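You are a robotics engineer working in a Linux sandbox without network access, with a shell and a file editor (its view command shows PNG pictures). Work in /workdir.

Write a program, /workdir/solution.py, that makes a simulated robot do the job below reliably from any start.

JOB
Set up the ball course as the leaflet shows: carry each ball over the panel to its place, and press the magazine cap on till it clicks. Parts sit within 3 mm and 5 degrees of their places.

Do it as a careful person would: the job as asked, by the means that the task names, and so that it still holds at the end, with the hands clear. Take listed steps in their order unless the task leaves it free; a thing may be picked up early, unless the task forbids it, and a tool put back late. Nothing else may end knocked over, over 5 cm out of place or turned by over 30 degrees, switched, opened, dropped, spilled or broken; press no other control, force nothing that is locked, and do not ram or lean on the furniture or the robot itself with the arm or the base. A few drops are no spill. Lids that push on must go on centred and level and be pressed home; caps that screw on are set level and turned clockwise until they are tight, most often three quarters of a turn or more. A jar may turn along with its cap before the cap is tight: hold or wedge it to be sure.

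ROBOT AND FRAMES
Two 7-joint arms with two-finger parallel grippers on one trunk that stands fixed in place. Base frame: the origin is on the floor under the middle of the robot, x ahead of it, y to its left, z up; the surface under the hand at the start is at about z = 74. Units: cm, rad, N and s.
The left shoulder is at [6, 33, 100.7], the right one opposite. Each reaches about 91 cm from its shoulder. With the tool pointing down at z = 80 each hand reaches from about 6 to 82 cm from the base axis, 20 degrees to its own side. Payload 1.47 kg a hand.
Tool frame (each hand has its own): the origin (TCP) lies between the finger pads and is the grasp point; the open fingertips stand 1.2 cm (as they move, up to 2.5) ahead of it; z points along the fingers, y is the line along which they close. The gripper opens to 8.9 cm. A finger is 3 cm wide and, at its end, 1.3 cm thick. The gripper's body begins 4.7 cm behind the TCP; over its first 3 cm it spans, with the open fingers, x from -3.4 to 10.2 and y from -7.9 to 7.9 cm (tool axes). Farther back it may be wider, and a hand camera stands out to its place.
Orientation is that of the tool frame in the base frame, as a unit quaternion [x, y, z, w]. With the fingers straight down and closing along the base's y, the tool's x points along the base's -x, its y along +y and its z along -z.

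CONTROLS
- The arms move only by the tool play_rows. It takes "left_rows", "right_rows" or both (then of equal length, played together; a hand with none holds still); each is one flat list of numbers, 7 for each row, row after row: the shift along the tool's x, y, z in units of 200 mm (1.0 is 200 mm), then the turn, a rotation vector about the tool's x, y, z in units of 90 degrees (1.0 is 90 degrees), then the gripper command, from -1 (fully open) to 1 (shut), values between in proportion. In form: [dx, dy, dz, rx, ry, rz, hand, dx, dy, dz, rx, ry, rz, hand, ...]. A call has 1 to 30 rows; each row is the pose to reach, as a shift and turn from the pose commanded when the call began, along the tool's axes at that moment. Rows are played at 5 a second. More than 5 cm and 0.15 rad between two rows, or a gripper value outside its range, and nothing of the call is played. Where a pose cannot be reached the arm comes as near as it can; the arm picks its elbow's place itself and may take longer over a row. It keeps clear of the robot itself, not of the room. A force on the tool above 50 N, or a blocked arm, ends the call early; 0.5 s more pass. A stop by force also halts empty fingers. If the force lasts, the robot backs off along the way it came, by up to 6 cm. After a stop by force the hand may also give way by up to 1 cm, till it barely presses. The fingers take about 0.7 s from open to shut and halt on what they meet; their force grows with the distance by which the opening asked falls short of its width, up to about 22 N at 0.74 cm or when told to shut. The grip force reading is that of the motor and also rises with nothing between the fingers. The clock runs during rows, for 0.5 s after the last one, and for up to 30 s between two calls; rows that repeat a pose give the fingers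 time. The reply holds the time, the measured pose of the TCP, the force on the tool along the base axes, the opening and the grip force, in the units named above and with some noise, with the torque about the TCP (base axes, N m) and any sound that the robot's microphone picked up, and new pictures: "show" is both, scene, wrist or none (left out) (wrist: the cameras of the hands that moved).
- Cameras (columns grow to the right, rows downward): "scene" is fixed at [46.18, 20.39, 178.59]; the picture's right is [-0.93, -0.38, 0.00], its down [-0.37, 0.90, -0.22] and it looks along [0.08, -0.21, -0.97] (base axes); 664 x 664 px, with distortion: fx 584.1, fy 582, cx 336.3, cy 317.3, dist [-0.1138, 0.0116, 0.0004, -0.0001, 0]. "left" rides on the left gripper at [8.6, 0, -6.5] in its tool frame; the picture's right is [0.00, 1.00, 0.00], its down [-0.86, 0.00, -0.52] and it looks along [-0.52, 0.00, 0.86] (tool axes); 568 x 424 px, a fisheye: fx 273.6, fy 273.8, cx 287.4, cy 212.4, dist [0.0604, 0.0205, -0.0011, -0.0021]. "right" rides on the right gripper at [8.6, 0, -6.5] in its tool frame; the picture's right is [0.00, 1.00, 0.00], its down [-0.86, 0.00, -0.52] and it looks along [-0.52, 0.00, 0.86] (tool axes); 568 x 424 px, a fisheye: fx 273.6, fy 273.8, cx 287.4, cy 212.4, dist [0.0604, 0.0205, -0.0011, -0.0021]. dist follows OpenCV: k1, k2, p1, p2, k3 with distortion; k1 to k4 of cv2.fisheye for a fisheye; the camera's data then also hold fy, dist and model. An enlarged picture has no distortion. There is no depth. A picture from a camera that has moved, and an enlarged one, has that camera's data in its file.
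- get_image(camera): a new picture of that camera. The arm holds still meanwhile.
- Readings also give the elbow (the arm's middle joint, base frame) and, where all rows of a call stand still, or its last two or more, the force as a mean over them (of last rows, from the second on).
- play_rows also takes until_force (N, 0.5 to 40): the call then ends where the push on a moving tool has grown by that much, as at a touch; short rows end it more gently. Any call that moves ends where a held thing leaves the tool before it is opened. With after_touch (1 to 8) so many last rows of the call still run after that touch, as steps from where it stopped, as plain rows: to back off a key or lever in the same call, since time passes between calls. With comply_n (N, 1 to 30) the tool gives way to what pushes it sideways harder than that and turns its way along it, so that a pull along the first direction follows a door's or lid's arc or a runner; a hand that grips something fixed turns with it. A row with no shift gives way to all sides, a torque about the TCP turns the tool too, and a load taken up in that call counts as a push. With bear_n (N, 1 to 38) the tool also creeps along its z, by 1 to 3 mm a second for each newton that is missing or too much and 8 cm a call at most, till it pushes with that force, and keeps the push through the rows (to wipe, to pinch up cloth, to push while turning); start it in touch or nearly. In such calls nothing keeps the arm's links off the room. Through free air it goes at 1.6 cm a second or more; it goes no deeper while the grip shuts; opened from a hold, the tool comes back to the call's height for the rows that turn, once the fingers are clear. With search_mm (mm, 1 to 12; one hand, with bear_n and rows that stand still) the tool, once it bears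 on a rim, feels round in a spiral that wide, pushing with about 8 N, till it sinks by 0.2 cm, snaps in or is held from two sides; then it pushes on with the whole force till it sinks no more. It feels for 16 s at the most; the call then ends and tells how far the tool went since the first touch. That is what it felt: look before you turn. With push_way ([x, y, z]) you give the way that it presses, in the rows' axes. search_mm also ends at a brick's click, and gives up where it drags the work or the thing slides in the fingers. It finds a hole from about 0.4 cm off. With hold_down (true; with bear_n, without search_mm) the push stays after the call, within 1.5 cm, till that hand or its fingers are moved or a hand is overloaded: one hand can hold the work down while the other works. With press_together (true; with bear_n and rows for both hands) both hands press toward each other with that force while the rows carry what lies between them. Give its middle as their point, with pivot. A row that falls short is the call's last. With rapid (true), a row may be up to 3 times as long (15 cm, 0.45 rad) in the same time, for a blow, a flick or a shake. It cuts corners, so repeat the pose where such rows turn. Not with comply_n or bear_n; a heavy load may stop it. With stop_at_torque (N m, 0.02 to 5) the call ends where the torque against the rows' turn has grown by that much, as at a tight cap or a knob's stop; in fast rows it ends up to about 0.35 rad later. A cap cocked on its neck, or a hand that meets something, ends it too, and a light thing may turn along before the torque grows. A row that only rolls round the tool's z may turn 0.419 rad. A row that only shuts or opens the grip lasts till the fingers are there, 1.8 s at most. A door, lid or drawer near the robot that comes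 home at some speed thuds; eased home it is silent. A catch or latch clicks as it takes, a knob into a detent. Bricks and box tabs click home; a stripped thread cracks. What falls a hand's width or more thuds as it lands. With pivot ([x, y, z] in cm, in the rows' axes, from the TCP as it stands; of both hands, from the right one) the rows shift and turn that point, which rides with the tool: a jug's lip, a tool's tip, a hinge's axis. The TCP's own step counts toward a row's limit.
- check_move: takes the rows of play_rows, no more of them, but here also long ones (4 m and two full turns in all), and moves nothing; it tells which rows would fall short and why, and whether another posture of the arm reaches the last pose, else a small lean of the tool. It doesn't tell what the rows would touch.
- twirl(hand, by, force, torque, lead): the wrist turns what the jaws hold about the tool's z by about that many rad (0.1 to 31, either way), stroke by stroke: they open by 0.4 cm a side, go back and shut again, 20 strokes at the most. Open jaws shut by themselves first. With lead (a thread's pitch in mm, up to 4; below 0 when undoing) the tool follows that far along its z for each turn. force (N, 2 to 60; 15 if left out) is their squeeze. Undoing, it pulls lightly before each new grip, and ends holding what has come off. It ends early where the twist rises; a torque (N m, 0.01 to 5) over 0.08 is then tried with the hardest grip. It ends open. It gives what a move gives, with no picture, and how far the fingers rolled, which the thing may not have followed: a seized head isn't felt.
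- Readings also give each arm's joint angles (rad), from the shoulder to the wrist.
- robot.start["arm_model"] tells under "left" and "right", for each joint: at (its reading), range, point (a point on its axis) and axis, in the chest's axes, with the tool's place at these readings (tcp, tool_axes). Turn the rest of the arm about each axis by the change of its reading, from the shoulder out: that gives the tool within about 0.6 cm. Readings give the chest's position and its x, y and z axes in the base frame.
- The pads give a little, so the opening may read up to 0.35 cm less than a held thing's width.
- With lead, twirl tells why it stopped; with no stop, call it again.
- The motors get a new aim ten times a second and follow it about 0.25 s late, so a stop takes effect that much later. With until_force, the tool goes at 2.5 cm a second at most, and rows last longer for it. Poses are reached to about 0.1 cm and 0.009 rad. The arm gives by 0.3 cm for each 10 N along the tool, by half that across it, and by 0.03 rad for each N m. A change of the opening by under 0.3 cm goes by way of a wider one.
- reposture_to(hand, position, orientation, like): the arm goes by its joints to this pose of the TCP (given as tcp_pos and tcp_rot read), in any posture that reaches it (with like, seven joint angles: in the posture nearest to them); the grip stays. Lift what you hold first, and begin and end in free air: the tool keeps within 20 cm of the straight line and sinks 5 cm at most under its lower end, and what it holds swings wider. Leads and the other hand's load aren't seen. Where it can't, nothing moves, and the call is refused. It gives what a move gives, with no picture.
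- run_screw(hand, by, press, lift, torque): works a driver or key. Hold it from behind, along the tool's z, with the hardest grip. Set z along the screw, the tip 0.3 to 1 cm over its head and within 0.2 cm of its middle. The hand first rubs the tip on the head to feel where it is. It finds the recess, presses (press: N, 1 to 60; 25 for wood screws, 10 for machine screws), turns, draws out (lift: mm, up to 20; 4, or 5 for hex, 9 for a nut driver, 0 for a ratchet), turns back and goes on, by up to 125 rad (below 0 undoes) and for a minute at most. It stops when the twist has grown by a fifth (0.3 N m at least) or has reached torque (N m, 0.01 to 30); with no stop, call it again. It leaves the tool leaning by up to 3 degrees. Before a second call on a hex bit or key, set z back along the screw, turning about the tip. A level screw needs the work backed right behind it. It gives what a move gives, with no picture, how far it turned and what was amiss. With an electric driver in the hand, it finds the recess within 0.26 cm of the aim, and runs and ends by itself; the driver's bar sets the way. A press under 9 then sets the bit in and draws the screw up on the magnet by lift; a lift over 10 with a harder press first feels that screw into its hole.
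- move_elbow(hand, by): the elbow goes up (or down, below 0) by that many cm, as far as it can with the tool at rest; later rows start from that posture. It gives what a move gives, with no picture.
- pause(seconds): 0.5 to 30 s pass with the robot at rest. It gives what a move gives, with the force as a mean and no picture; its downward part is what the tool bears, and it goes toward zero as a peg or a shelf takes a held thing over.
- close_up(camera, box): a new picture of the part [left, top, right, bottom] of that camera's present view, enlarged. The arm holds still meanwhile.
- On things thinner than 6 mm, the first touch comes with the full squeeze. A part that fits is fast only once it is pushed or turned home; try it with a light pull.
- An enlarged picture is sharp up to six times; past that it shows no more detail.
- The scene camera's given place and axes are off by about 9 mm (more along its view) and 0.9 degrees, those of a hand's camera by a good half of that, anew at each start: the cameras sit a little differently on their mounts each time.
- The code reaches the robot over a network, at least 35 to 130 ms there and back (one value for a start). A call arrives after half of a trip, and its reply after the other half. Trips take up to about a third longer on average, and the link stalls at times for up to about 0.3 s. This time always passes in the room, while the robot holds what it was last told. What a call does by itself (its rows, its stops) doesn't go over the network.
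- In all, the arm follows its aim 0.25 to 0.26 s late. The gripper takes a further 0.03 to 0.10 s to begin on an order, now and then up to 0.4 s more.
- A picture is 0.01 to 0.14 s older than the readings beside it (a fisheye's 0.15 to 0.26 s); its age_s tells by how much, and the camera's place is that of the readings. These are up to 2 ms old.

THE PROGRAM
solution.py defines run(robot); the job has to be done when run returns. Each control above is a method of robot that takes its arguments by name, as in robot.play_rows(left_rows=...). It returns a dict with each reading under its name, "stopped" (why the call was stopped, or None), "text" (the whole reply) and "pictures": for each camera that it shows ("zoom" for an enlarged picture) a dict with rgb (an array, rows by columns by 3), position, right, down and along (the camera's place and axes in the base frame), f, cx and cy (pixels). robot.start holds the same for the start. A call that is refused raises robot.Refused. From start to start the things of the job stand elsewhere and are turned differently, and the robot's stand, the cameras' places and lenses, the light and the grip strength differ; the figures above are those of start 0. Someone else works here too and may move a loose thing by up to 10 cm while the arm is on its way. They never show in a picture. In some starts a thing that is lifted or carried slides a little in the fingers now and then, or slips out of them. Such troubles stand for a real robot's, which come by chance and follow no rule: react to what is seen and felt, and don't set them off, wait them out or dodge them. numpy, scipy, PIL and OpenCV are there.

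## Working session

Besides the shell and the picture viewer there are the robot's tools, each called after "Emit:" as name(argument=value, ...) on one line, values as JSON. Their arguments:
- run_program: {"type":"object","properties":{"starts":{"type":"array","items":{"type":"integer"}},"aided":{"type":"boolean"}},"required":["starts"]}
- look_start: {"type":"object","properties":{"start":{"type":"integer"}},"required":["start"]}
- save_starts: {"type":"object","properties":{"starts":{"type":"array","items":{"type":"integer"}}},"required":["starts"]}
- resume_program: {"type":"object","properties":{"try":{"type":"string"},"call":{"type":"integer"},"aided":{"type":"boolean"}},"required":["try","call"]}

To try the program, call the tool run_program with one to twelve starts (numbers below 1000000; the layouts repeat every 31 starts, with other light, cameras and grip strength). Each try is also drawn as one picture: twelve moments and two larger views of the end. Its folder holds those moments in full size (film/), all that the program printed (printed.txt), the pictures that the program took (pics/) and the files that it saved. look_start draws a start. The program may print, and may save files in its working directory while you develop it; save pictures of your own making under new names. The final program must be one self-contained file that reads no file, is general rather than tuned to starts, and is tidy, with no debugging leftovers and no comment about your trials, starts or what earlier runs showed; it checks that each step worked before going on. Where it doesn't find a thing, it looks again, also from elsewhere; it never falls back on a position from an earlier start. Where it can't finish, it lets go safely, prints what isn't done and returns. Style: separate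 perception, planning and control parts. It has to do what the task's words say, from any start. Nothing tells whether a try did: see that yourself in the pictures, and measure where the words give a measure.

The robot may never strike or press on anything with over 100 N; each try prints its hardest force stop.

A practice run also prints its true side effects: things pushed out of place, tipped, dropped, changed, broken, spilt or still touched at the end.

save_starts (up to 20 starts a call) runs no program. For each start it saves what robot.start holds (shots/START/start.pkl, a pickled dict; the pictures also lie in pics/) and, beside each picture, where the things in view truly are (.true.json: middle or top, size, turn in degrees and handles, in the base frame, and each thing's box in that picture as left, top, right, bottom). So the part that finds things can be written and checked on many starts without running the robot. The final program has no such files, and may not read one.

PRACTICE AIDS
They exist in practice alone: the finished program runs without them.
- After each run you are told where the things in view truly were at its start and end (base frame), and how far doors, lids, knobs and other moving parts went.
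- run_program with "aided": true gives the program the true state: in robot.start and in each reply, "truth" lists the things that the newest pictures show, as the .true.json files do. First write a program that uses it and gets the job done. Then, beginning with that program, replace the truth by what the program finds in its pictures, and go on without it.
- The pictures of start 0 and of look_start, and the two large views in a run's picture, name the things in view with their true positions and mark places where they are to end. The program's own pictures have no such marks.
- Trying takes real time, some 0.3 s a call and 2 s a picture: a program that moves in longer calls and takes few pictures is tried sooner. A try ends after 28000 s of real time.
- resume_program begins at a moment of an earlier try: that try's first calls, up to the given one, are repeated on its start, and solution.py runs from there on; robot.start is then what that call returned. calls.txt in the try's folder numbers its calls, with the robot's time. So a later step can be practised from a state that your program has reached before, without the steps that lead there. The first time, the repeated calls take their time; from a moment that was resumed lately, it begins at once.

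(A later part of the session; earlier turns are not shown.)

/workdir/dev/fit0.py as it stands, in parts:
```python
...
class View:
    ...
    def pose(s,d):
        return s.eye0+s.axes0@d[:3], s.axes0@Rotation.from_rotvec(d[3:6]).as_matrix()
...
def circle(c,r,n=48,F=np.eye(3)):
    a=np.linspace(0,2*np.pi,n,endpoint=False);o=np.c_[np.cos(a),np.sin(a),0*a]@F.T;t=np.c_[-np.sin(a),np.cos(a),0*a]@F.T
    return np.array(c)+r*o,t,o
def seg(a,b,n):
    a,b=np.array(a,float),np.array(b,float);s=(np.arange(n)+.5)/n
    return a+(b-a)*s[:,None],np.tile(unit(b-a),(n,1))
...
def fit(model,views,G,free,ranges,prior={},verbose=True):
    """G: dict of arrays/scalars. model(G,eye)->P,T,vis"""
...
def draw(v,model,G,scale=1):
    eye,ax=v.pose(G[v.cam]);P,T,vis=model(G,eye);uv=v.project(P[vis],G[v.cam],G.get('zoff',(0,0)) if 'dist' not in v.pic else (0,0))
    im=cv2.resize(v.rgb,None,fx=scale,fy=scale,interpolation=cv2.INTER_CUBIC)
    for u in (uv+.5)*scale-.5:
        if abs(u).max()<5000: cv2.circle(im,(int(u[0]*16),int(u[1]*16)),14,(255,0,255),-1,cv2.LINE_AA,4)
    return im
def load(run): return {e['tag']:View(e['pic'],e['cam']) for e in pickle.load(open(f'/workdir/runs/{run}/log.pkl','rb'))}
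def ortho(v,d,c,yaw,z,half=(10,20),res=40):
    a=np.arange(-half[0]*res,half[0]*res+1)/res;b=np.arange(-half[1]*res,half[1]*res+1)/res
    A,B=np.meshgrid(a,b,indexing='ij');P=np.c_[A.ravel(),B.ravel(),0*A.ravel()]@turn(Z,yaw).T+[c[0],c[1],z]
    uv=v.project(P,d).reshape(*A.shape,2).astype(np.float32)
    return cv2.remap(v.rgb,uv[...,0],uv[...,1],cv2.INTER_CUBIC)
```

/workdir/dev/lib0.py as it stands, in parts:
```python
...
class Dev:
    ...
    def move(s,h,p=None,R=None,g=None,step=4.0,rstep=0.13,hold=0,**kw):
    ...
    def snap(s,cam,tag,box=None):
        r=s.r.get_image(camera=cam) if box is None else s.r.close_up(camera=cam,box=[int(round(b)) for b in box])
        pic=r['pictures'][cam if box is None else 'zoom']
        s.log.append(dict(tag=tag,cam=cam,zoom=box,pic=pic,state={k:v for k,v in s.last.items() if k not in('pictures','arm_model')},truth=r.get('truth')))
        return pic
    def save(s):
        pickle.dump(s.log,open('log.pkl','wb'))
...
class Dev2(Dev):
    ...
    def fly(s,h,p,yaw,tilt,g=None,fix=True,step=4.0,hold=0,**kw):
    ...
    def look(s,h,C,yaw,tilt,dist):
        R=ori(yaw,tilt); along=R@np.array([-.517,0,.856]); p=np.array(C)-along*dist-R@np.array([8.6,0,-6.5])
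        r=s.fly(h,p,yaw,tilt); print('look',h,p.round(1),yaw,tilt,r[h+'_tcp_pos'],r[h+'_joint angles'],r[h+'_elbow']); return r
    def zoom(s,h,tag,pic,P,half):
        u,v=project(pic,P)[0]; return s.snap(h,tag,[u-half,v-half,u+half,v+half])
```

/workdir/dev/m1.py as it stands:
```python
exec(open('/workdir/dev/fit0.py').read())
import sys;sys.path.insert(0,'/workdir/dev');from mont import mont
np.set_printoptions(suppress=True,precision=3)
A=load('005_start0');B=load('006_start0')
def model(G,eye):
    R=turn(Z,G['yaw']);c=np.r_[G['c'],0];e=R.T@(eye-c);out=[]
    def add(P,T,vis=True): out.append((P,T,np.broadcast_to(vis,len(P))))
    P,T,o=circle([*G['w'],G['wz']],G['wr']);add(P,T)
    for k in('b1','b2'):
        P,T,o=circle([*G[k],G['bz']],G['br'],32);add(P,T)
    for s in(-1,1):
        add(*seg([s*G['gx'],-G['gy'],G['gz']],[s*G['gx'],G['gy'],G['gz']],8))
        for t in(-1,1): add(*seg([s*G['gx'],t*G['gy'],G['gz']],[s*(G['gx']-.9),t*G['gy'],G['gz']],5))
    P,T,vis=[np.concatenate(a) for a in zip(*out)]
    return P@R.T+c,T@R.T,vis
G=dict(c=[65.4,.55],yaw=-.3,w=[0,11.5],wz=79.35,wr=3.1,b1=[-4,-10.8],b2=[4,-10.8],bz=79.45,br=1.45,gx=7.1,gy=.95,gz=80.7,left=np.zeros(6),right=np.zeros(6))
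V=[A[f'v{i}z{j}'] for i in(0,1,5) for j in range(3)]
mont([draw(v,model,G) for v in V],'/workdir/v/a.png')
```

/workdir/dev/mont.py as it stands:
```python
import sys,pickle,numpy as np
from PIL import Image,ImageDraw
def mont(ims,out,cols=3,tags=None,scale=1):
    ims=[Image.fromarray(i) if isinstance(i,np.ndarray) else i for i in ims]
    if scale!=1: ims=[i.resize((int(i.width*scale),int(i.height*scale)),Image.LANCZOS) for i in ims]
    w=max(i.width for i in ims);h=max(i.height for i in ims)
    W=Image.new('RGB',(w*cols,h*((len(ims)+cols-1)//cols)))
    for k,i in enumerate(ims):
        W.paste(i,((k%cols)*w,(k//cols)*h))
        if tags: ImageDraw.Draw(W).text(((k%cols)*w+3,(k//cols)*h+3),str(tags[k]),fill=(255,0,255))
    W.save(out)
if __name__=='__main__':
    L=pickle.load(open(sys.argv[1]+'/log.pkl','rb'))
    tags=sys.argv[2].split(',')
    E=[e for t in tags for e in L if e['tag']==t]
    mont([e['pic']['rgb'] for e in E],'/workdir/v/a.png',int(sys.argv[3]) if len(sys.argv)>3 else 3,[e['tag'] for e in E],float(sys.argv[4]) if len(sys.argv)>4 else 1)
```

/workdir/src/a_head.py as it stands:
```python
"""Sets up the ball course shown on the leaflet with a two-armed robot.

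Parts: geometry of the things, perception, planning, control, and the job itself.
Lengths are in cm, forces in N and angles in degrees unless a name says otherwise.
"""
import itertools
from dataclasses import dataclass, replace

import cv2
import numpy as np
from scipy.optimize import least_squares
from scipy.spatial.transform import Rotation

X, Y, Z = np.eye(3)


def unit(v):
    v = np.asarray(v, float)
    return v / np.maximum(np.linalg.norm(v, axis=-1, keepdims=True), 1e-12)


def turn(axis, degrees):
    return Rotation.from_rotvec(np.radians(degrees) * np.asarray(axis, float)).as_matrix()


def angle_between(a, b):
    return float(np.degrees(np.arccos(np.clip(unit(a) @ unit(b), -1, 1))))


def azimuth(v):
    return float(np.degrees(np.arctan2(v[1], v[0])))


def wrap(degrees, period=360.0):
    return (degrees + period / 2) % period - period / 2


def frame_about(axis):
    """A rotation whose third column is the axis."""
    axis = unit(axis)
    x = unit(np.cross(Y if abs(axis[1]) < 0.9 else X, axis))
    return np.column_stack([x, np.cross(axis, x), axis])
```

View /workdir/v/a.png

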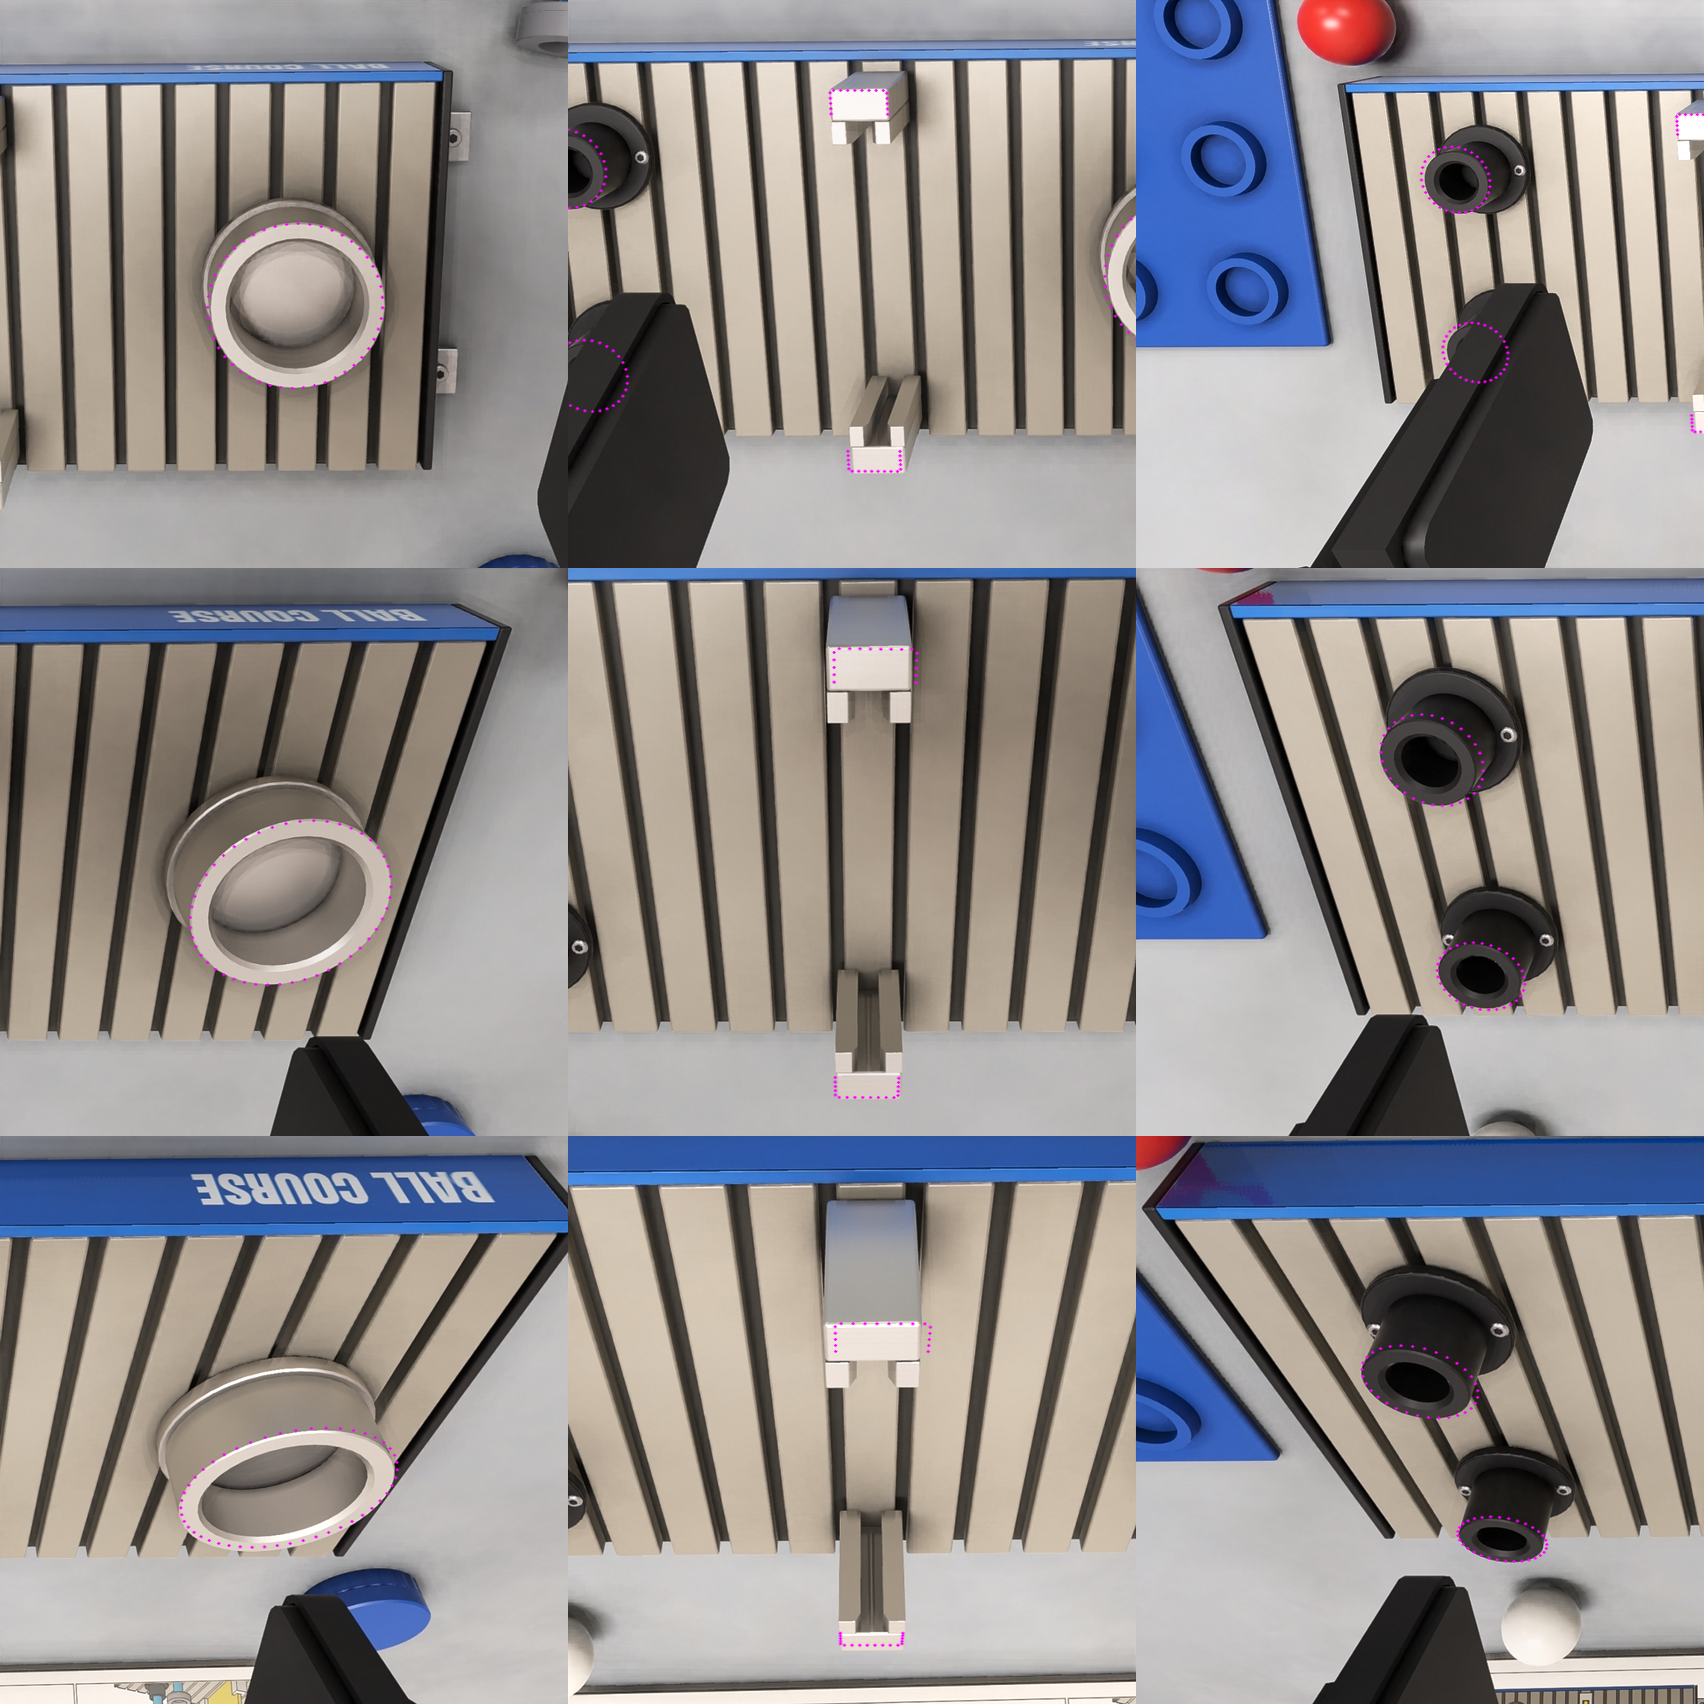

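```bash
cd /workdir; sed -i '$d' dev/m1.py; sed -i '$d' dev/m1.py; cat >> dev/m1.py <<'E'
V=[A[f'v{i}z{j}'] for i in range(6) for j in range(3)]+[B[f'r{i}z{j}'] for i in range(3) for j in range(3)]
free=list(G)
pr=dict(left=[.5]*3+[.01]*3,right=[.5]*3+[.01]*3)
G=fit(model,V,G,free,[.5,.3,.2,.1,.07,.05],pr)
for k in G: print(k,G[k])
pickle.dump(G,open('/workdir/dev/G.pkl','wb'))
from PIL import Image
ims=[]
for t in('r0',):
    pass
o=0;w=0
for t in('r0z0','r0z1','r0z2'):
    im=ortho(B[t],G['right'],G['c'],G['yaw'],76.2,res=30).astype(float);m=(im.sum(-1,keepdims=True)>0)*1.;o=o+im*m;w=w+m
Image.fromarray((o/np.maximum(w,1)).astype(np.uint8)).save('/workdir/v/a.png')
E
time python3 dev/m1.py
```

```text
0.5 [0.31, 1.12, 1.02, 0.5, 0.84, 1.38, 1.83, 1.97, 2.96, 1.06, 0.52, 4.73, 0.47, 0.37, 2.31, 1.85, 2.74, 0.66, 7.74, 7.25, 6.04, 5.49, 10.51, 5.95, 0.38, 3.75, 6.26]
0.3 [0.34, 0.79, 0.62, 0.35, 0.29, 1.04, 0.54, 0.99, 0.83, 0.67, 0.44, 1.14, 0.44, 0.56, 1.18, 0.81, 1.27, 0.57, 4.61, 7.91, 2.61, 3.7, 4.46, 3.84, 0.75, 1.98, 2.43]
0.2 [0.29, 0.42, 0.35, 0.33, 0.36, 0.89, 0.4, 0.71, 0.37, 0.44, 0.32, 1.21, 0.31, 0.53, 0.98, 0.5, 1.24, 0.57, 3.13, 4.02, 2.05, 1.95, 2.33, 3.03, 0.7, 1.37, 2.4]
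0.1 [0.24, 0.32, 0.21, 0.26, 0.46, 0.65, 0.31, 0.33, 0.28, 0.36, 0.22, 1.28, 0.24, 0.46, 0.46, 0.45, 1.14, 0.39, 1.38, 1.24, 1.14, 1.2, 1.85, 1.25, 0.42, 0.83, 0.79]
0.07 [0.23, 0.42, 0.21, 0.29, 0.54, 0.54, 0.34, 0.35, 0.28, 0.34, 0.2, 0.45, 0.18, 0.35, 0.45, 0.43, 1.25, 0.35, 0.75, 0.53, 0.64, 1.09, 1.19, 0.65, 0.29, 0.42, 0.68]
0.05 [0.21, 0.43, 0.23, 0.27, 0.59, 0.54, 0.34, 0.35, 0.32, 0.33, 0.18, 0.46, 0.18, 0.31, 0.54, 0.42, 0.82, 0.33, 0.58, 0.41, 0.65, 1.0, 0.87, 0.86, 0.31, 0.44, 0.61]
c [65.432  0.196]
yaw -0.1337003678577264
w [ 0.002 11.491]
wz 79.88288564457444
wr 3.08357224535062
b1 [ -3.997 -11.038]
b2 [  4.009 -11.024]
bz 79.64802502263942
br 1.3915076247236773
gx 7.160102937006768
gy 0.947369358454145
gz 81.08692811248991
left [ 0.033  0.57  -0.503  0.013 -0.012  0.009]
right [-0.167 -1.641 -0.557 -0.055  0.011  0.008]
real	0m42.016s
user	0m46.335s
sys	0m0.667s
```

View /workdir/v/a.png

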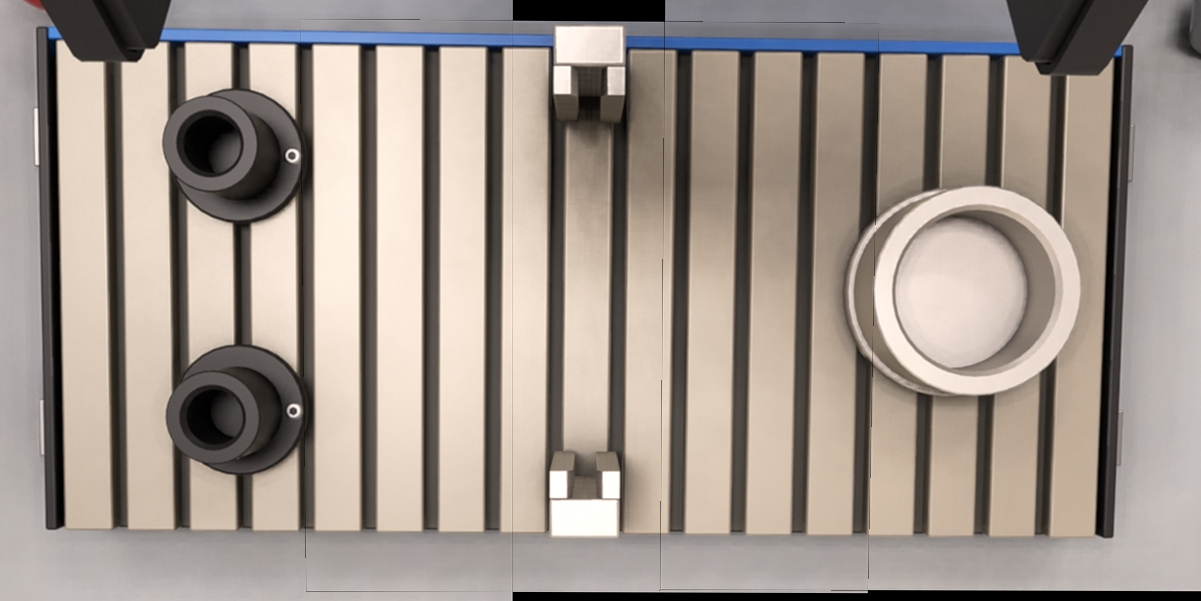

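```bash
cd /workdir; cat > dev/m2.py <<'E'
exec(open('/workdir/dev/fit0.py').read())
import sys;sys.path.insert(0,'/workdir/dev');from mont import mont
np.set_printoptions(suppress=True,precision=3)
A=load('005_start0');B=load('006_start0')
G=pickle.load(open('/workdir/dev/G.pkl','rb'))
from PIL import Image
def tri(obs):
    M_=np.zeros((3,3));b=np.zeros(3)
    for t,(u,v) in obs.items():
        w=A[t];p=w.pic;eye,ax=w.pose(G['left']); d=unit(ax@[(u-p['cx'])/p['f'],(v-p['cy'])/p['f'],1])
        M=np.eye(3)-np.outer(d,d);M_+=M;b+=M@eye
    return turn(Z,-G['yaw'])@(np.linalg.solve(M_,b)-np.r_[G['c'],0])
print('c',tri(dict(v0z0=(443,82),v1z0=(497,72))),tri(dict(v0z0=(421,468),v1z0=(358,466))))
ims=[]
for t,z,c,half in(('v0z0',G['wz'],[0,11.5],4),('v1z2',G['bz'],[-4,-11],2),('v1z1',G['gz'],[-6.2,0],2),('v0z1',G['gz'],[6.2,0],2)):
    c=G['c']+(turn(Z,G['yaw'])@[*c,0])[:2];res=200/half
    im=ortho(A[t],G['left'],c,G['yaw'],z,(half,half),res).copy()
    if t=='v1z2': im=np.clip(im*2.5,0,255).astype(np.uint8)
    for k in np.arange(-half,half+.01,.5):
        p=int(200+k*res);cv2.line(im,(p,0),(p,8 if k%1 else 16),(255,0,255));cv2.line(im,(0,p),(8 if k%1 else 16,p),(255,0,255))
    ims.append(im)
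mont(ims,'/workdir/v/a.png',4)
E
python3 dev/m2.py
```

```text
c [-7.583 17.017 77.156] [ 8.106 17.085 76.647]
```

View /workdir/v/a.png

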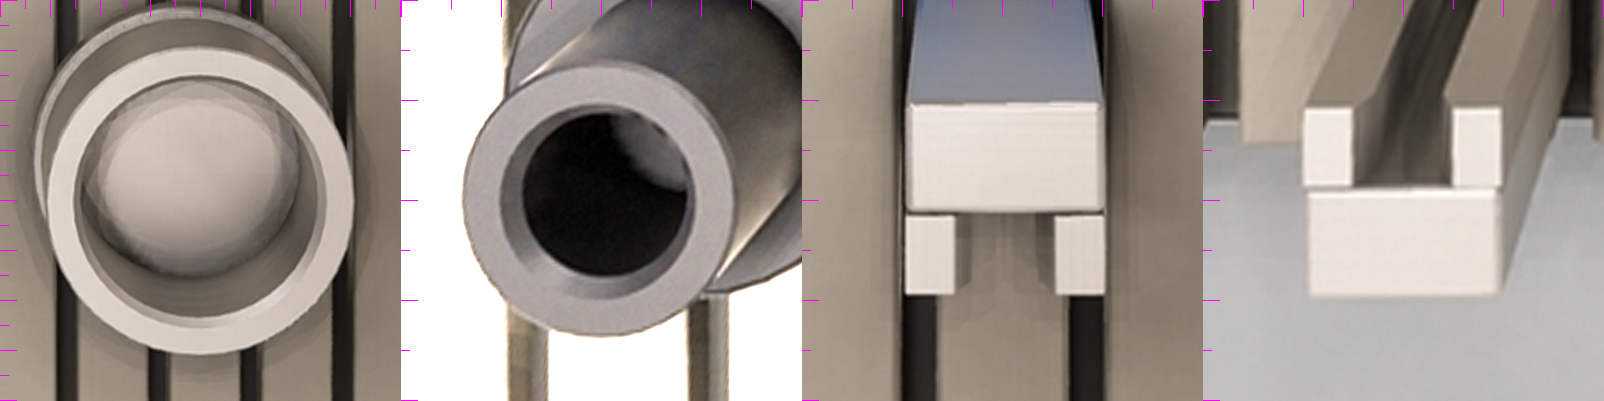

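```bash
cd /workdir; cat > dev/m3.py <<'E'
exec(open('/workdir/dev/fit0.py').read())
import sys;sys.path.insert(0,'/workdir/dev');from mont import mont
np.set_printoptions(suppress=True,precision=3)
A=load('005_start0');B=load('006_start0')
G=pickle.load(open('/workdir/dev/G.pkl','rb'))
G.update(top=77.,sw=.75,v0=0,front=-7.7,front2=-8.0,back=8.,wi=2.55,bi=1.0,bb=.83,bbz=79.4,gi=6.1,gc=5.25,gs=.5,fr=2.1,fz=77.3,zoff=[0,0],gy=1.0,gx=7.18)
U=np.array([-6.5,-2,0,2,6.5]);K=np.arange(-8,9)*2.
def model(G,eye):
    R=turn(Z,G['yaw']);c=np.r_[G['c'],0];e=R.T@(eye-c);out=[]
    def add(P,T,vis=True): out.append((P,T,np.broadcast_to(vis,len(P))))
    P,T,o=circle([*G['w'],G['wz']],G['wr']);add(P,T)
    P,T,o=circle([*G['w'],G['wz']],G['wi']);add(P,T)
    for k in('b1','b2'):
        P,T,o=circle([*G[k],G['bz']],G['br'],32);add(P,T)
        P,T,o=circle([*G[k],G['bz']],G['bi'],32);add(P,T)
        P,T,o=circle([*G[k],G['fz']],G['fr'],32);add(P,T,(o@unit(e-[*G[k],77]))>-.05)
    for s in(-1,1):
        add(*seg([s*G['gx'],-.8,G['gz']],[s*G['gx'],.8,G['gz']],8))
        add(*seg([s*G['gi'],-.3,G['gz']],[s*G['gi'],.3,G['gz']],4))
        for t in(-1,1):
            add(*seg([s*7,t*G['gy'],G['gz']],[s*5.4,t*G['gy'],G['gz']],8))
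            add(*seg([s*5.9,t*G['gs'],G['gz']],[s*5.4,t*G['gs'],G['gz']],3))
            add(*seg([s*G['gc'],t*.6,G['gz']],[s*G['gc'],t*.9,G['gz']],2))
    for t in(-1,1):
        a,b=np.meshgrid(U,K+t*G['sw']+G['v0']);P=np.c_[a.ravel(),b.ravel(),np.full(a.size,G['top'])]
        add(P,np.tile(X,(len(P),1)),(np.linalg.norm(P[:,:2]-[0,11.5],axis=1)>5)&(t*(e[1]-P[:,1])<0))
    for k in('front','front2','back'):
        add(np.c_[np.full(17,G[k]),K,np.full(17,G['top'])],np.tile(Y,(17,1)))
    P,T,vis=[np.concatenate(a) for a in zip(*out)]
    return P@R.T+c,T@R.T,vis
V=[A[f'v{i}z{j}'] for i in range(6) for j in range(3)]
pr=dict(left=[.5]*3+[.01]*3,right=[.5]*3+[.01]*3)
G['right']=np.zeros(6)
G=fit(model,V,G,['top','sw','v0','front','front2','back','fr','fz'],[.3,.2,.1],pr)
free=[k for k in G if k not in('right','bb','bbz','zoff')]
G=fit(model,V,G,free,[.08,.06],pr)
for k in G: print(k,np.round(G[k],4),end='; ')
pickle.dump(G,open('/workdir/dev/G2.pkl','wb'))
mont([draw(A[t],model,G) for t in('v1z0','v1z1','v1z2')],'/workdir/v/a.png')
E
time python3 dev/m3.py
```

```text
0.3 [0.5, 0.61, 0.47, 0.54, 0.9, 0.65, 0.65, 0.72, 0.48, 0.55, 0.59, 0.88, 0.51, 0.72, 0.74, 0.97, 1.03, 0.82]
0.2 [0.38, 0.49, 0.39, 0.41, 0.84, 0.6, 0.53, 0.64, 0.36, 0.48, 0.59, 0.69, 0.36, 0.7, 0.62, 0.77, 0.97, 0.55]
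0.1 [0.36, 0.47, 0.37, 0.4, 0.82, 0.53, 0.57, 0.55, 0.31, 0.47, 0.57, 0.57, 0.34, 0.68, 0.57, 0.76, 0.95, 0.58]
0.08 [0.29, 0.25, 0.26, 0.39, 0.56, 0.38, 0.38, 0.3, 0.22, 0.33, 0.32, 0.34, 0.26, 0.36, 0.45, 0.41, 1.07, 0.64]
0.06 [0.29, 0.26, 0.22, 0.42, 0.56, 0.4, 0.4, 0.33, 0.2, 0.36, 0.33, 0.31, 0.26, 0.32, 0.41, 0.39, 0.87, 0.57]
c [65.418  0.196]; yaw -0.1409; w [-0.005 11.489]; wz 79.8911; wr 3.077; b1 [ -3.985 -11.027]; b2 [  4.022 -11.02 ]; bz 79.6657; br 1.3712; gx 7.1606; gy 0.982; gz 81.0769; left [ 0.004  0.5   -0.474  0.011 -0.011  0.008]; right [0. 0. 0. 0. 0. 0.]; top 77.0669; sw 0.7517; v0 -0.0027; front -7.6343; front2 -7.9965; back 7.9669; wi 2.5293; bi 0.9754; bb 0.83; bbz 79.4; gi 6.0753; gc 5.2652; gs 0.496; fr 2.0939; fz 77.1167; zoff [0. 0.]; 
real	0m35.043s
user	0m37.554s
sys	0m0.555s
```

View /workdir/v/a.png

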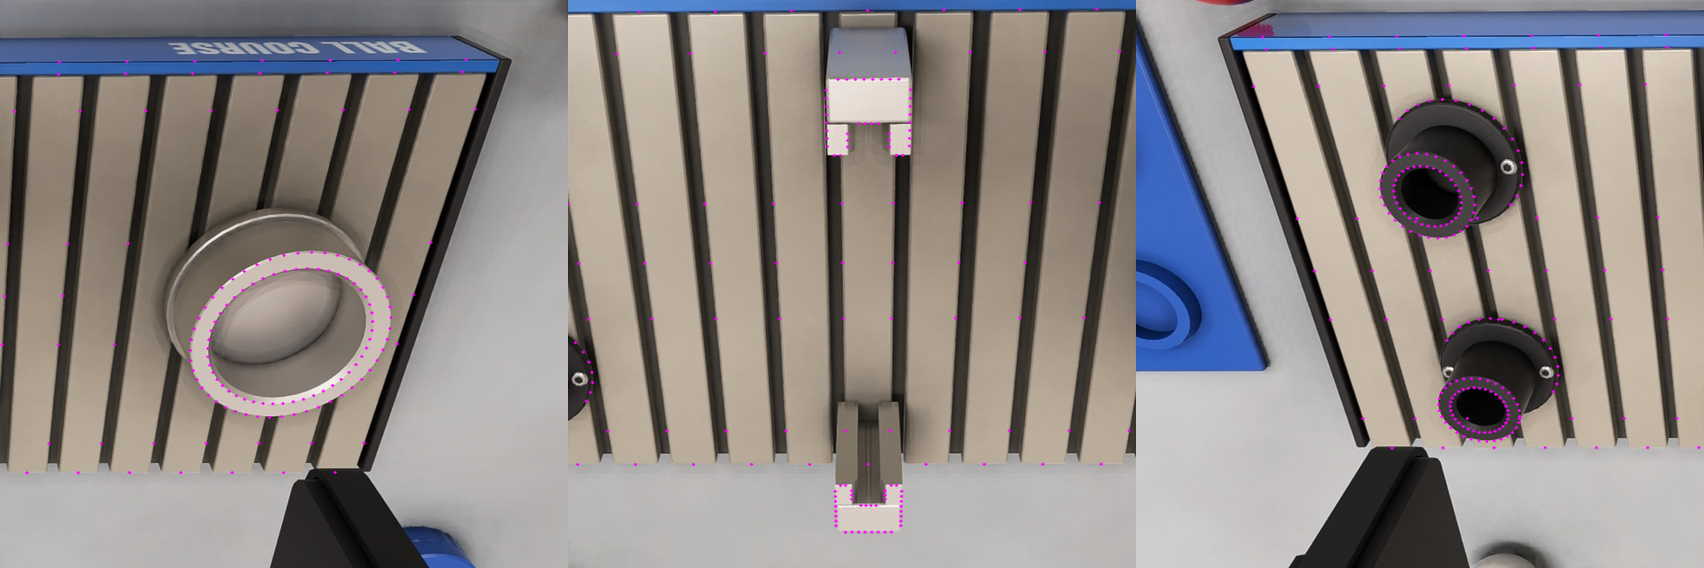

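```bash
cd /workdir; cat > dev/m4.py <<'E'
exec(open('/workdir/dev/fit0.py').read())
import sys;sys.path.insert(0,'/workdir/dev');from mont import mont
np.set_printoptions(suppress=True,precision=3)
B=load('006_start0')
G0=pickle.load(open('/workdir/dev/G2.pkl','rb'))
def cat(out): return [np.concatenate(a) for a in zip(*[(P,T,np.broadcast_to(v,len(P))) for P,T,v in out])]
def sides(c,r,z0,z1,eye,n=12):
    d=eye[:2]-c;D=np.linalg.norm(d);d=d/D;ca=min(r/D,1);sa=np.sqrt(1-ca*ca);out=[]
    for s in(-1,1):
        q=c+r*(ca*d+s*sa*np.array([-d[1],d[0]]));out.append((*seg([*q,z0],[*q,z1],n),D>r*1.3))
    return out
def tube(G,eye):
    out=[];c=G['c']
    for z,r in(('z1','rb'),('z2','rb'),('zt','ro'),('zt','ri'),('z0','ro')):
        P,T,o=circle([*c,G[z]],G[r]);out.append((P,T,True))
    return cat(out+sides(c,G['ro'],75,83,eye))
def stand(G,eye):
    out=[];c=G['c']
    for z,r in(('zt','ro'),('zt','ri')):
        P,T,o=circle([*c,G[z]],G[r]);out.append((P,T,True))
    P,T,o=circle([*c,G['zc']],G['ro']);out.append((P,T,((eye-P)*o).sum(1)>0))
    P,T,o=circle([*c,G['z0']],G['rs'],16);out.append((P,T,((eye-P)*o).sum(1)>0))
    return cat(out+sides(c,G['rs'],74.5,80,eye))
def cap(G,eye):
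    out=[];c=G['c']
    P,T,o=circle([*c,G['zt']],G['ro']);out.append((P,T,((eye-P)*o).sum(1)<0))
    P,T,o=circle([*c,G['z0']],G['rb']);out.append((P,T,((eye-P)*o).sum(1)>0))
    return cat(out)
ims=[]
for m,tags,G in((tube,['v0tube','v1tube','v2tube','v5tube'],dict(c=[66.1,31.1],z1=83.8,z2=84.7,rb=2.35,ro=2.3,ri=2.1,zt=86.2,z0=74)),
  (stand,['v0tall','v1tall','v2tall'],dict(c=[53,34.3],zt=84.8,ro=2.1,ri=1.25,zc=83.4,z0=74,rs=.8)),
  (cap,['v2cap','v5cap'],dict(c=[82,22.3],zt=75.8,ro=2.7,z0=74,rb=2.75))):
    free=list(G);G['left']=G0['left'];V=[B[t] for t in tags if t in B]
    G=fit(m,V,G,free,[.25,.15,.08,.05],{k:.5 for k in free},verbose=False)
    print({k:np.round(G[k],3).tolist() for k in free})
    ims+=[draw(v,m,G) for v in V[1:3]]
mont(ims,'/workdir/v/a.png',5,scale=.7)
E
time python3 dev/m4.py
```

```text
{'c': [66.035, 31.175], 'z1': 83.978, 'z2': 85.072, 'rb': 2.372, 'ro': 2.342, 'ri': 2.109, 'zt': 86.162, 'z0': 74.158}
{'c': [52.893, 34.397], 'zt': 84.839, 'ro': 2.095, 'ri': 1.294, 'zc': 83.621, 'z0': 74.101, 'rs': 0.786}
{'c': [81.837, 22.309], 'zt': 75.843, 'ro': 2.742, 'z0': 74.105, 'rb': 2.694}
real	0m3.308s
user	0m3.231s
sys	0m0.271s
```

View /workdir/v/a.png

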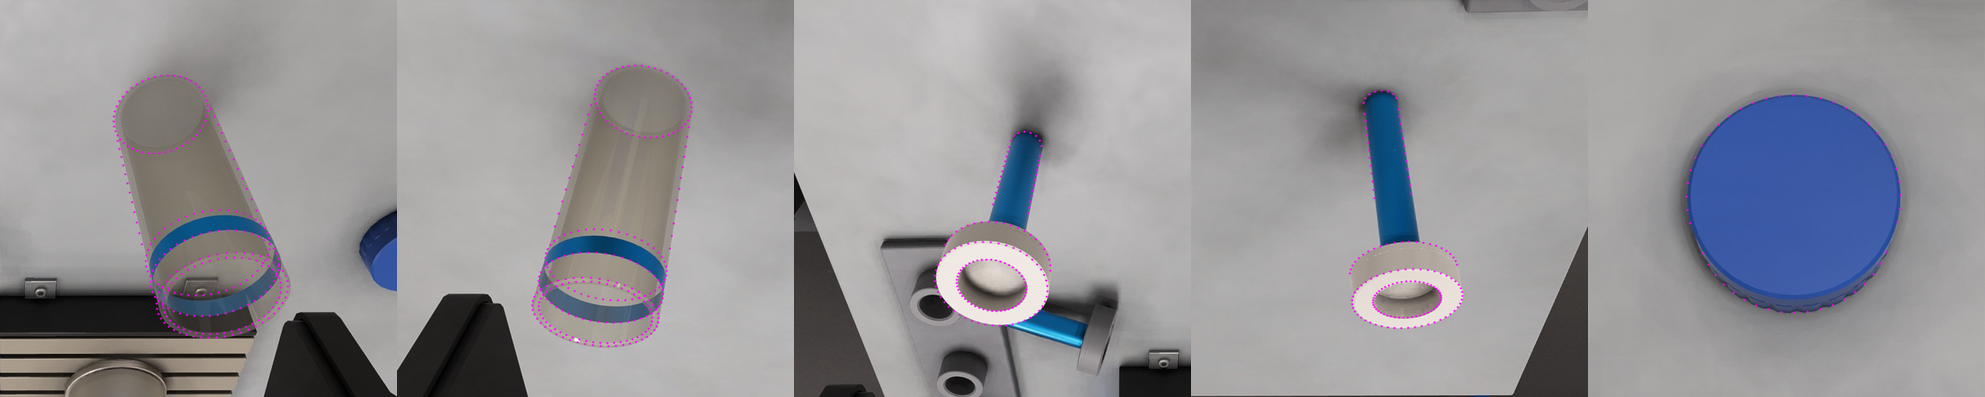

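```bash
cd /workdir; cat > dev/e3.py <<'E'
def run(robot):
    D=Dev2(robot)
    D.fly('right',[35,-35,110],0,0)
    D.fly('left',[45,20,108],0,0)
    r=robot.get_image(camera='left'); print(r.keys(), r['text'])
    r=robot.close_up(camera='left',box=[0,0,568,424]); print(r.keys(), r['text'],{k:(v if k!='rgb' else v.shape) for k,v in r['pictures']['zoom'].items()})
    r=robot.close_up(camera='left',box=[100,100,400,200]); print(r.keys(), r['text'],{k:(v if k!='rgb' else v.shape) for k,v in r['pictures']['zoom'].items()})
    D.look('right',[45,20,116],90,115,38)
    for yaw,g in((0,-1),(90,-1),(90,0.05),(90,1)):
        D.fly('left',[45,20,108],yaw,0,g=g,hold=3)
        pic=D.snap('right',f'g{yaw}_{g}')
        D.zoom('right',f'z{yaw}_{g}',pic,[45,20,116],110)
        D.snap('left',f'l{yaw}_{g}')
    D.move('left',g=-1,hold=3)
    for yaw,tilt in((0,30),(60,-20),(-90,40),(-60,0),(120,10)):
        D.fly('left',[50,25,108],yaw,tilt); D.snap('left',f'o{yaw}')
    print(robot.check_move(left_rows=[0,0,0.2,0,0,0,-1, 3,0,0,0,0,0,-1]))
    print(robot.pause(seconds=0.5))
    D.save()
E
cat dev/lib0.py dev/e3.py > solution.py
```

```text
(no output)
```

Emit:
run_program(starts=[5], aided=true)

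```text
start 5: the program ran to its end; ended at 62 s after 50 calls; force stops 0; side effects: none; picture: runs/007_start5/film.png
truly, at the start (base frame, cm): magazine tube middle [49.0, 21.8, 80.1], turned 41.0 degrees; tall ball stand middle [46.4, -12.3, 79.4], turned 55.0 degrees; short ball stand middle [37.9, 11.3, 78.2], turned -180.0 degrees; hurdle plate middle [40.8, -0.9, 79.0], turned -90.0 degrees; practice ball middle [35.6, -19.3, 75.9], turned 80.0 degrees; practice ball middle [67.4, -22.8, 75.9], turned -79.0 degrees; practice ball middle [48.2, -28.7, 76.4], turned -16.0 degrees; practice ball middle [43.2, -44.3, 75.9], turned -117.0 degrees; practice ball middle [62.5, -43.7, 75.9], turned 59.0 degrees; magazine cap middle [75.3, 22.9, 74.9], turned 2.0 degrees; parts rack middle [40.8, 6.1, 75.3], turned -90.0 degrees; ball rack middle [50.6, -31.3, 74.5], turned -101.0 degrees
truly, at the end (base frame, cm): magazine tube middle [49.0, 21.8, 80.1], turned 41.0 degrees; tall ball stand middle [46.4, -12.3, 79.4], turned 55.0 degrees; short ball stand middle [37.9, 11.3, 78.2], turned -180.0 degrees; hurdle plate middle [40.8, -0.9, 79.0], turned -90.0 degrees; practice ball middle [35.6, -19.3, 75.9], turned 80.0 degrees; practice ball middle [67.4, -22.8, 75.9], turned -79.0 degrees; practice ball middle [48.2, -28.7, 76.4], turned -16.0 degrees; practice ball middle [43.2, -44.3, 75.9], turned -117.0 degrees; practice ball middle [62.5, -43.7, 75.9], turned 59.0 degrees; magazine cap middle [75.3, 22.9, 74.9], turned 2.0 degrees; parts rack middle [40.8, 6.1, 75.3], turned -90.0 degrees
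bow: [19.79, -56.53, 89.22]\nchest position: [0.01, -0.01, 100.7]\nchest axes: [[1.0, 0.0, 0.0], [0.0, 1.0, 0.0], [0.0, 0.0, 1.0]]', 'clock': 61.5, 'left_tcp_pos': [49.96, 24.94, 108.01], 'left_tcp_rot': [0.499, 0.863, 0.041, -0.073], 'left_ft_force': [0.0, -1.0, 0.3], 'left_mean force': [0.08, 0.01, -0.01], 'left_torque': [-0.03, 0.01, -0.04], 'left_opening': 8.89, 'left_gripper_force': 0.0, 'left_joint angles': [0.195, -0.01, 0.052, 1.712, -0.12, 1.557, 2.347], 'left_elbow': [10.69, 31.76, 130.15], 'right_tcp_pos': [44.91, -8.23, 115.05], 'right_tcp_rot': [0.379, 0.38, 0.597, -0.597], 'right_ft_force': [-0.5, -0.1, 0.1], 'right_mean force': [0.22, 0.11, -0.23], 'right_torque': [0.03, -0.02, 0.02], 'right_opening': 8.86, 'right_gripper_force': 0.1, 'right_joint angles': [1.904, -2.012, -1.384, 2.532, -0.119, 0.316, -1.421], 'right_elbow': [19.79, -56.53, 89.22], 'chest position': [0.01, -0.01, 100.7], 'chest axes': [[1.0, 0.0, 0.0], [0.0, 1.0, 0.0], [0.0, 0.0, 1.0]], 'truth': [{'name': 'magazine tube', 'centre': [49.0, 21.8, 80.1], 'size': [4.7, 4.7, 12.2], 'yaw': 41.0, 'tilt': 0, 'foot_top_z': [74.0, 86.2]}, {'name': 'tall ball stand', 'centre': [46.4, -12.3, 79.4], 'size': [4.2, 4.2, 10.8], 'yaw': 55.0, 'tilt': 0, 'foot_top_z': [74.0, 84.8]}, {'name': 'short ball stand', 'centre': [37.9, 11.3, 78.2], 'size': [4.2, 4.2, 6.8], 'yaw': -180.0, 'tilt': 0, 'foot_top_z': [74.8, 81.6]}, {'name': 'hurdle plate', 'centre': [40.8, -0.9, 79.0], 'size': [12.0, 0.6, 8.5], 'yaw': -90.0, 'tilt': 0, 'foot_top_z': [74.8, 83.3]}, {'name': 'practice ball', 'centre': [35.6, -19.3, 75.9], 'size': [3.8, 3.8, 3.8], 'yaw': 80.0, 'tilt': 0, 'foot_top_z': [74.0, 77.8]}, {'name': 'practice ball', 'centre': [67.4, -22.8, 75.9], 'size': [3.8, 3.8, 3.8], 'yaw': -79.0, 'tilt': 0, 'foot_top_z': [74.0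, 77.8]}, {'name': 'practice ball', 'centre': [48.2, -28.7, 76.4], 'size': [3.8, 3.8, 3.8], 'yaw': -16.0, 'tilt': 0, 'foot_top_z': [74.5, 78.3]}, {'name': 'practice ball', 'centre': [43.2, -44.3, 75.9], 'size': [3.8, 3.8, 3.8], 'yaw': -117.0, 'tilt': 0, 'foot_top_z': [74.0, 77.8]}, {'name': 'practice ball', 'centre': [62.5, -43.7, 75.9], 'size': [3.8, 3.8, 3.8], 'yaw': 59.0, 'tilt': 0, 'foot_top_z': [74.0, 77.8]}, {'name': 'magazine cap', 'centre': [75.3, 22.9, 74.9], 'size': [5.5, 5.5, 1.8], 'yaw': 2.0, 'tilt': 0, 'foot_top_z': [74.0, 75.8]}, {'name': 'parts rack', 'centre': [40.8, 6.1, 75.3], 'size': [26.0, 6.0, 2.6], 'yaw': -90.0, 'tilt': 0, 'foot_top_z': [74.0, 76.6]}], 'pictures': {}}
```

```bash
cd /workdir; cut -c1-700 runs/007_start5/printed.txt | head -12; python3 dev/mont.py runs/007_start5 z0_-1,z90_-1,z90_0.05,z90_1 4 0.85;  python3 - <<'E'
import pickle,numpy as np
from scipy.spatial.transform import Rotation as Rot
np.set_printoptions(suppress=True,precision=4)
M=np.array([[0,-.856,-.517],[1,0,0],[0,-.517,.856]])
for e in pickle.load(open('runs/007_start5/log.pkl','rb')):
    h=e['cam']
    if not e['zoom']:
        d=e['state'];R=Rot.from_quat(d[h+'_tcp_rot']).as_matrix();p=e['pic']
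        Rc=np.array([p['right'],p['down'],p['along']]).T
        print(h,e['tag'],p['position']-d[h+'_tcp_pos']-R@[8.62,0,-6.46],Rot.from_matrix(Rc@(R@M).T).as_rotvec())
E
```

```text
dict_keys(['stopped', 'text', 'taken', 'truth', 'pictures']) taken
dict_keys(['stopped', 'text', '0.48 times; it has an f, cx and cy of its own', 'truth', 'pictures']) 0.48 times; it has an f, cx and cy of its own {'position': array([ 53.71,  19.93, 114.57]), 'right': array([-0.0069, -1.    , -0.0015]), 'down': array([-0.8614,  0.0052,  0.5079]), 'along': array([-0.508 ,  0.0049, -0.8614]), 'f': 132.4, 'cx': 283.8, 'cy': 283.8, 'age_s': 0.192, 'rgb': (568, 568, 3)}
dict_keys(['stopped', 'text', '1.62 times; it has an f, cx and cy of its own', 'truth', 'pictures']) 1.62 times; it has an f, cx and cy of its own {'position': array([ 53.72,  19.93, 114.58]), 'right': array([-0.0068, -1.    , -0.0015]), 'down': array([-0.8614,  0.0051,  0.5079]), 'along': array([-0.5079,  0.0048, -0.8614]), 'f': 444.3, 'cx': 366.7, 'cy': 403.8, 'age_s': 0.208, 'rgb': (568, 568, 3)}
look right [ 45.   -8.3 115. ] 90 115 [44.92, -8.23, 115.01] [1.904, -2.014, -1.386, 2.531, -0.119, 0.318, -1.421] [19.91, -56.53, 88.98]
{'stopped': None, 'text': 'every row is in reach', 'every row is in reach': '', 'truth': [{'name': 'magazine tube', 'centre': [49.0, 21.8, 80.1], 'size': [4.7, 4.7, 12.2], 'yaw': 41.0, 'tilt': 0, 'foot_top_z': [74.0, 86.2]}, {'name': 'tall ball stand', 'centre': [46.4, -12.3, 79.4], 'size': [4.2, 4.2, 10.8], 'yaw': 55.0, 'tilt': 0, 'foot_top_z': [74.0, 84.8]}, {'name': 'short ball stand', 'centre': [37.9, 11.3, 78.2], 'size': [4.2, 4.2, 6.8], 'yaw': -180.0, 'tilt': 0, 'foot_top_z': [74.8, 81.6]}, {'name': 'hurdle plate', 'centre': [40.8, -0.9, 79.0], 'size': [12.0, 0.6, 8.5], 'yaw': -90.0, 'tilt':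 0, 'foot_top_z': [74.8, 83.3]}, {'name': 'practice ball', 'centre': [35.6, -19.3, 75.9], 'size'
{'stopped': None, 'text': 'clock: 61.5\nleft_tcp_pos: [49.96, 24.94, 108.01]\nleft_tcp_rot: [0.499, 0.863, 0.041, -0.073]\nleft_ft_force: [0.0, -1.0, 0.3]\nleft_mean force: [0.08, 0.01, -0.01]\nleft_torque: [-0.03, 0.01, -0.04]\nleft_opening: 8.89\nleft_gripper_force: 0.0\nleft_joint angles: [0.195, -0.01, 0.052, 1.712, -0.12, 1.557, 2.347]\nleft_elbow: [10.69, 31.76, 130.15]\nright_tcp_pos: [44.91, -8.23, 115.05]\nright_tcp_rot: [0.379, 0.38, 0.597, -0.597]\nright_ft_force: [-0.5, -0.1, 0.1]\nright_mean force: [0.22, 0.11, -0.23]\nright_torque: [0.03, -0.02, 0.02]\nright_opening: 8.86\nright_gripper_force: 0.1\nright_joint angles: [1.904, -2.012, -1.384, 2.532, -0.119, 0.316, -1.421]\nright
right g0_-1 [ 0.1488 -0.1322 -0.0734] [ 0.     -0.0042  0.0031]
left l0_-1 [0.19   0.1071 0.    ] [ 0.001  -0.0024  0.0023]
right g90_-1 [ 0.1588 -0.1422 -0.0834] [ 0.     -0.0041  0.0031]
left l90_-1 [ 0.2     0.0518 -0.0356] [-0.0005 -0.0034  0.0009]
right g90_0.05 [ 0.1488 -0.1322 -0.0734] [ 0.     -0.0042  0.0031]
left l90_0.05 [0.1832 0.0421 0.0144] [-0.0007 -0.0043  0.0013]
right g90_1 [ 0.1388 -0.1322 -0.0634] [ 0.     -0.0042  0.0031]
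left l90_1 [0.1808 0.0275 0.0435] [ 0.0004 -0.0035  0.001 ]
left o0 [0.1771 0.0067 0.016 ] [ 0.0004 -0.0025  0.0017]
left o60 [ 0.1864  0.0791 -0.0453] [-0.0024 -0.0011  0.0028]
left o-90 [0.185  0.0379 0.0252] [-0.     -0.0028  0.0023]
left o-60 [0.201  0.0151 0.0213] [-0.0002 -0.0034 -0.0002]
left o120 [0.1764 0.0632 0.0354] [-0.0005 -0.0028  0.0014]
```

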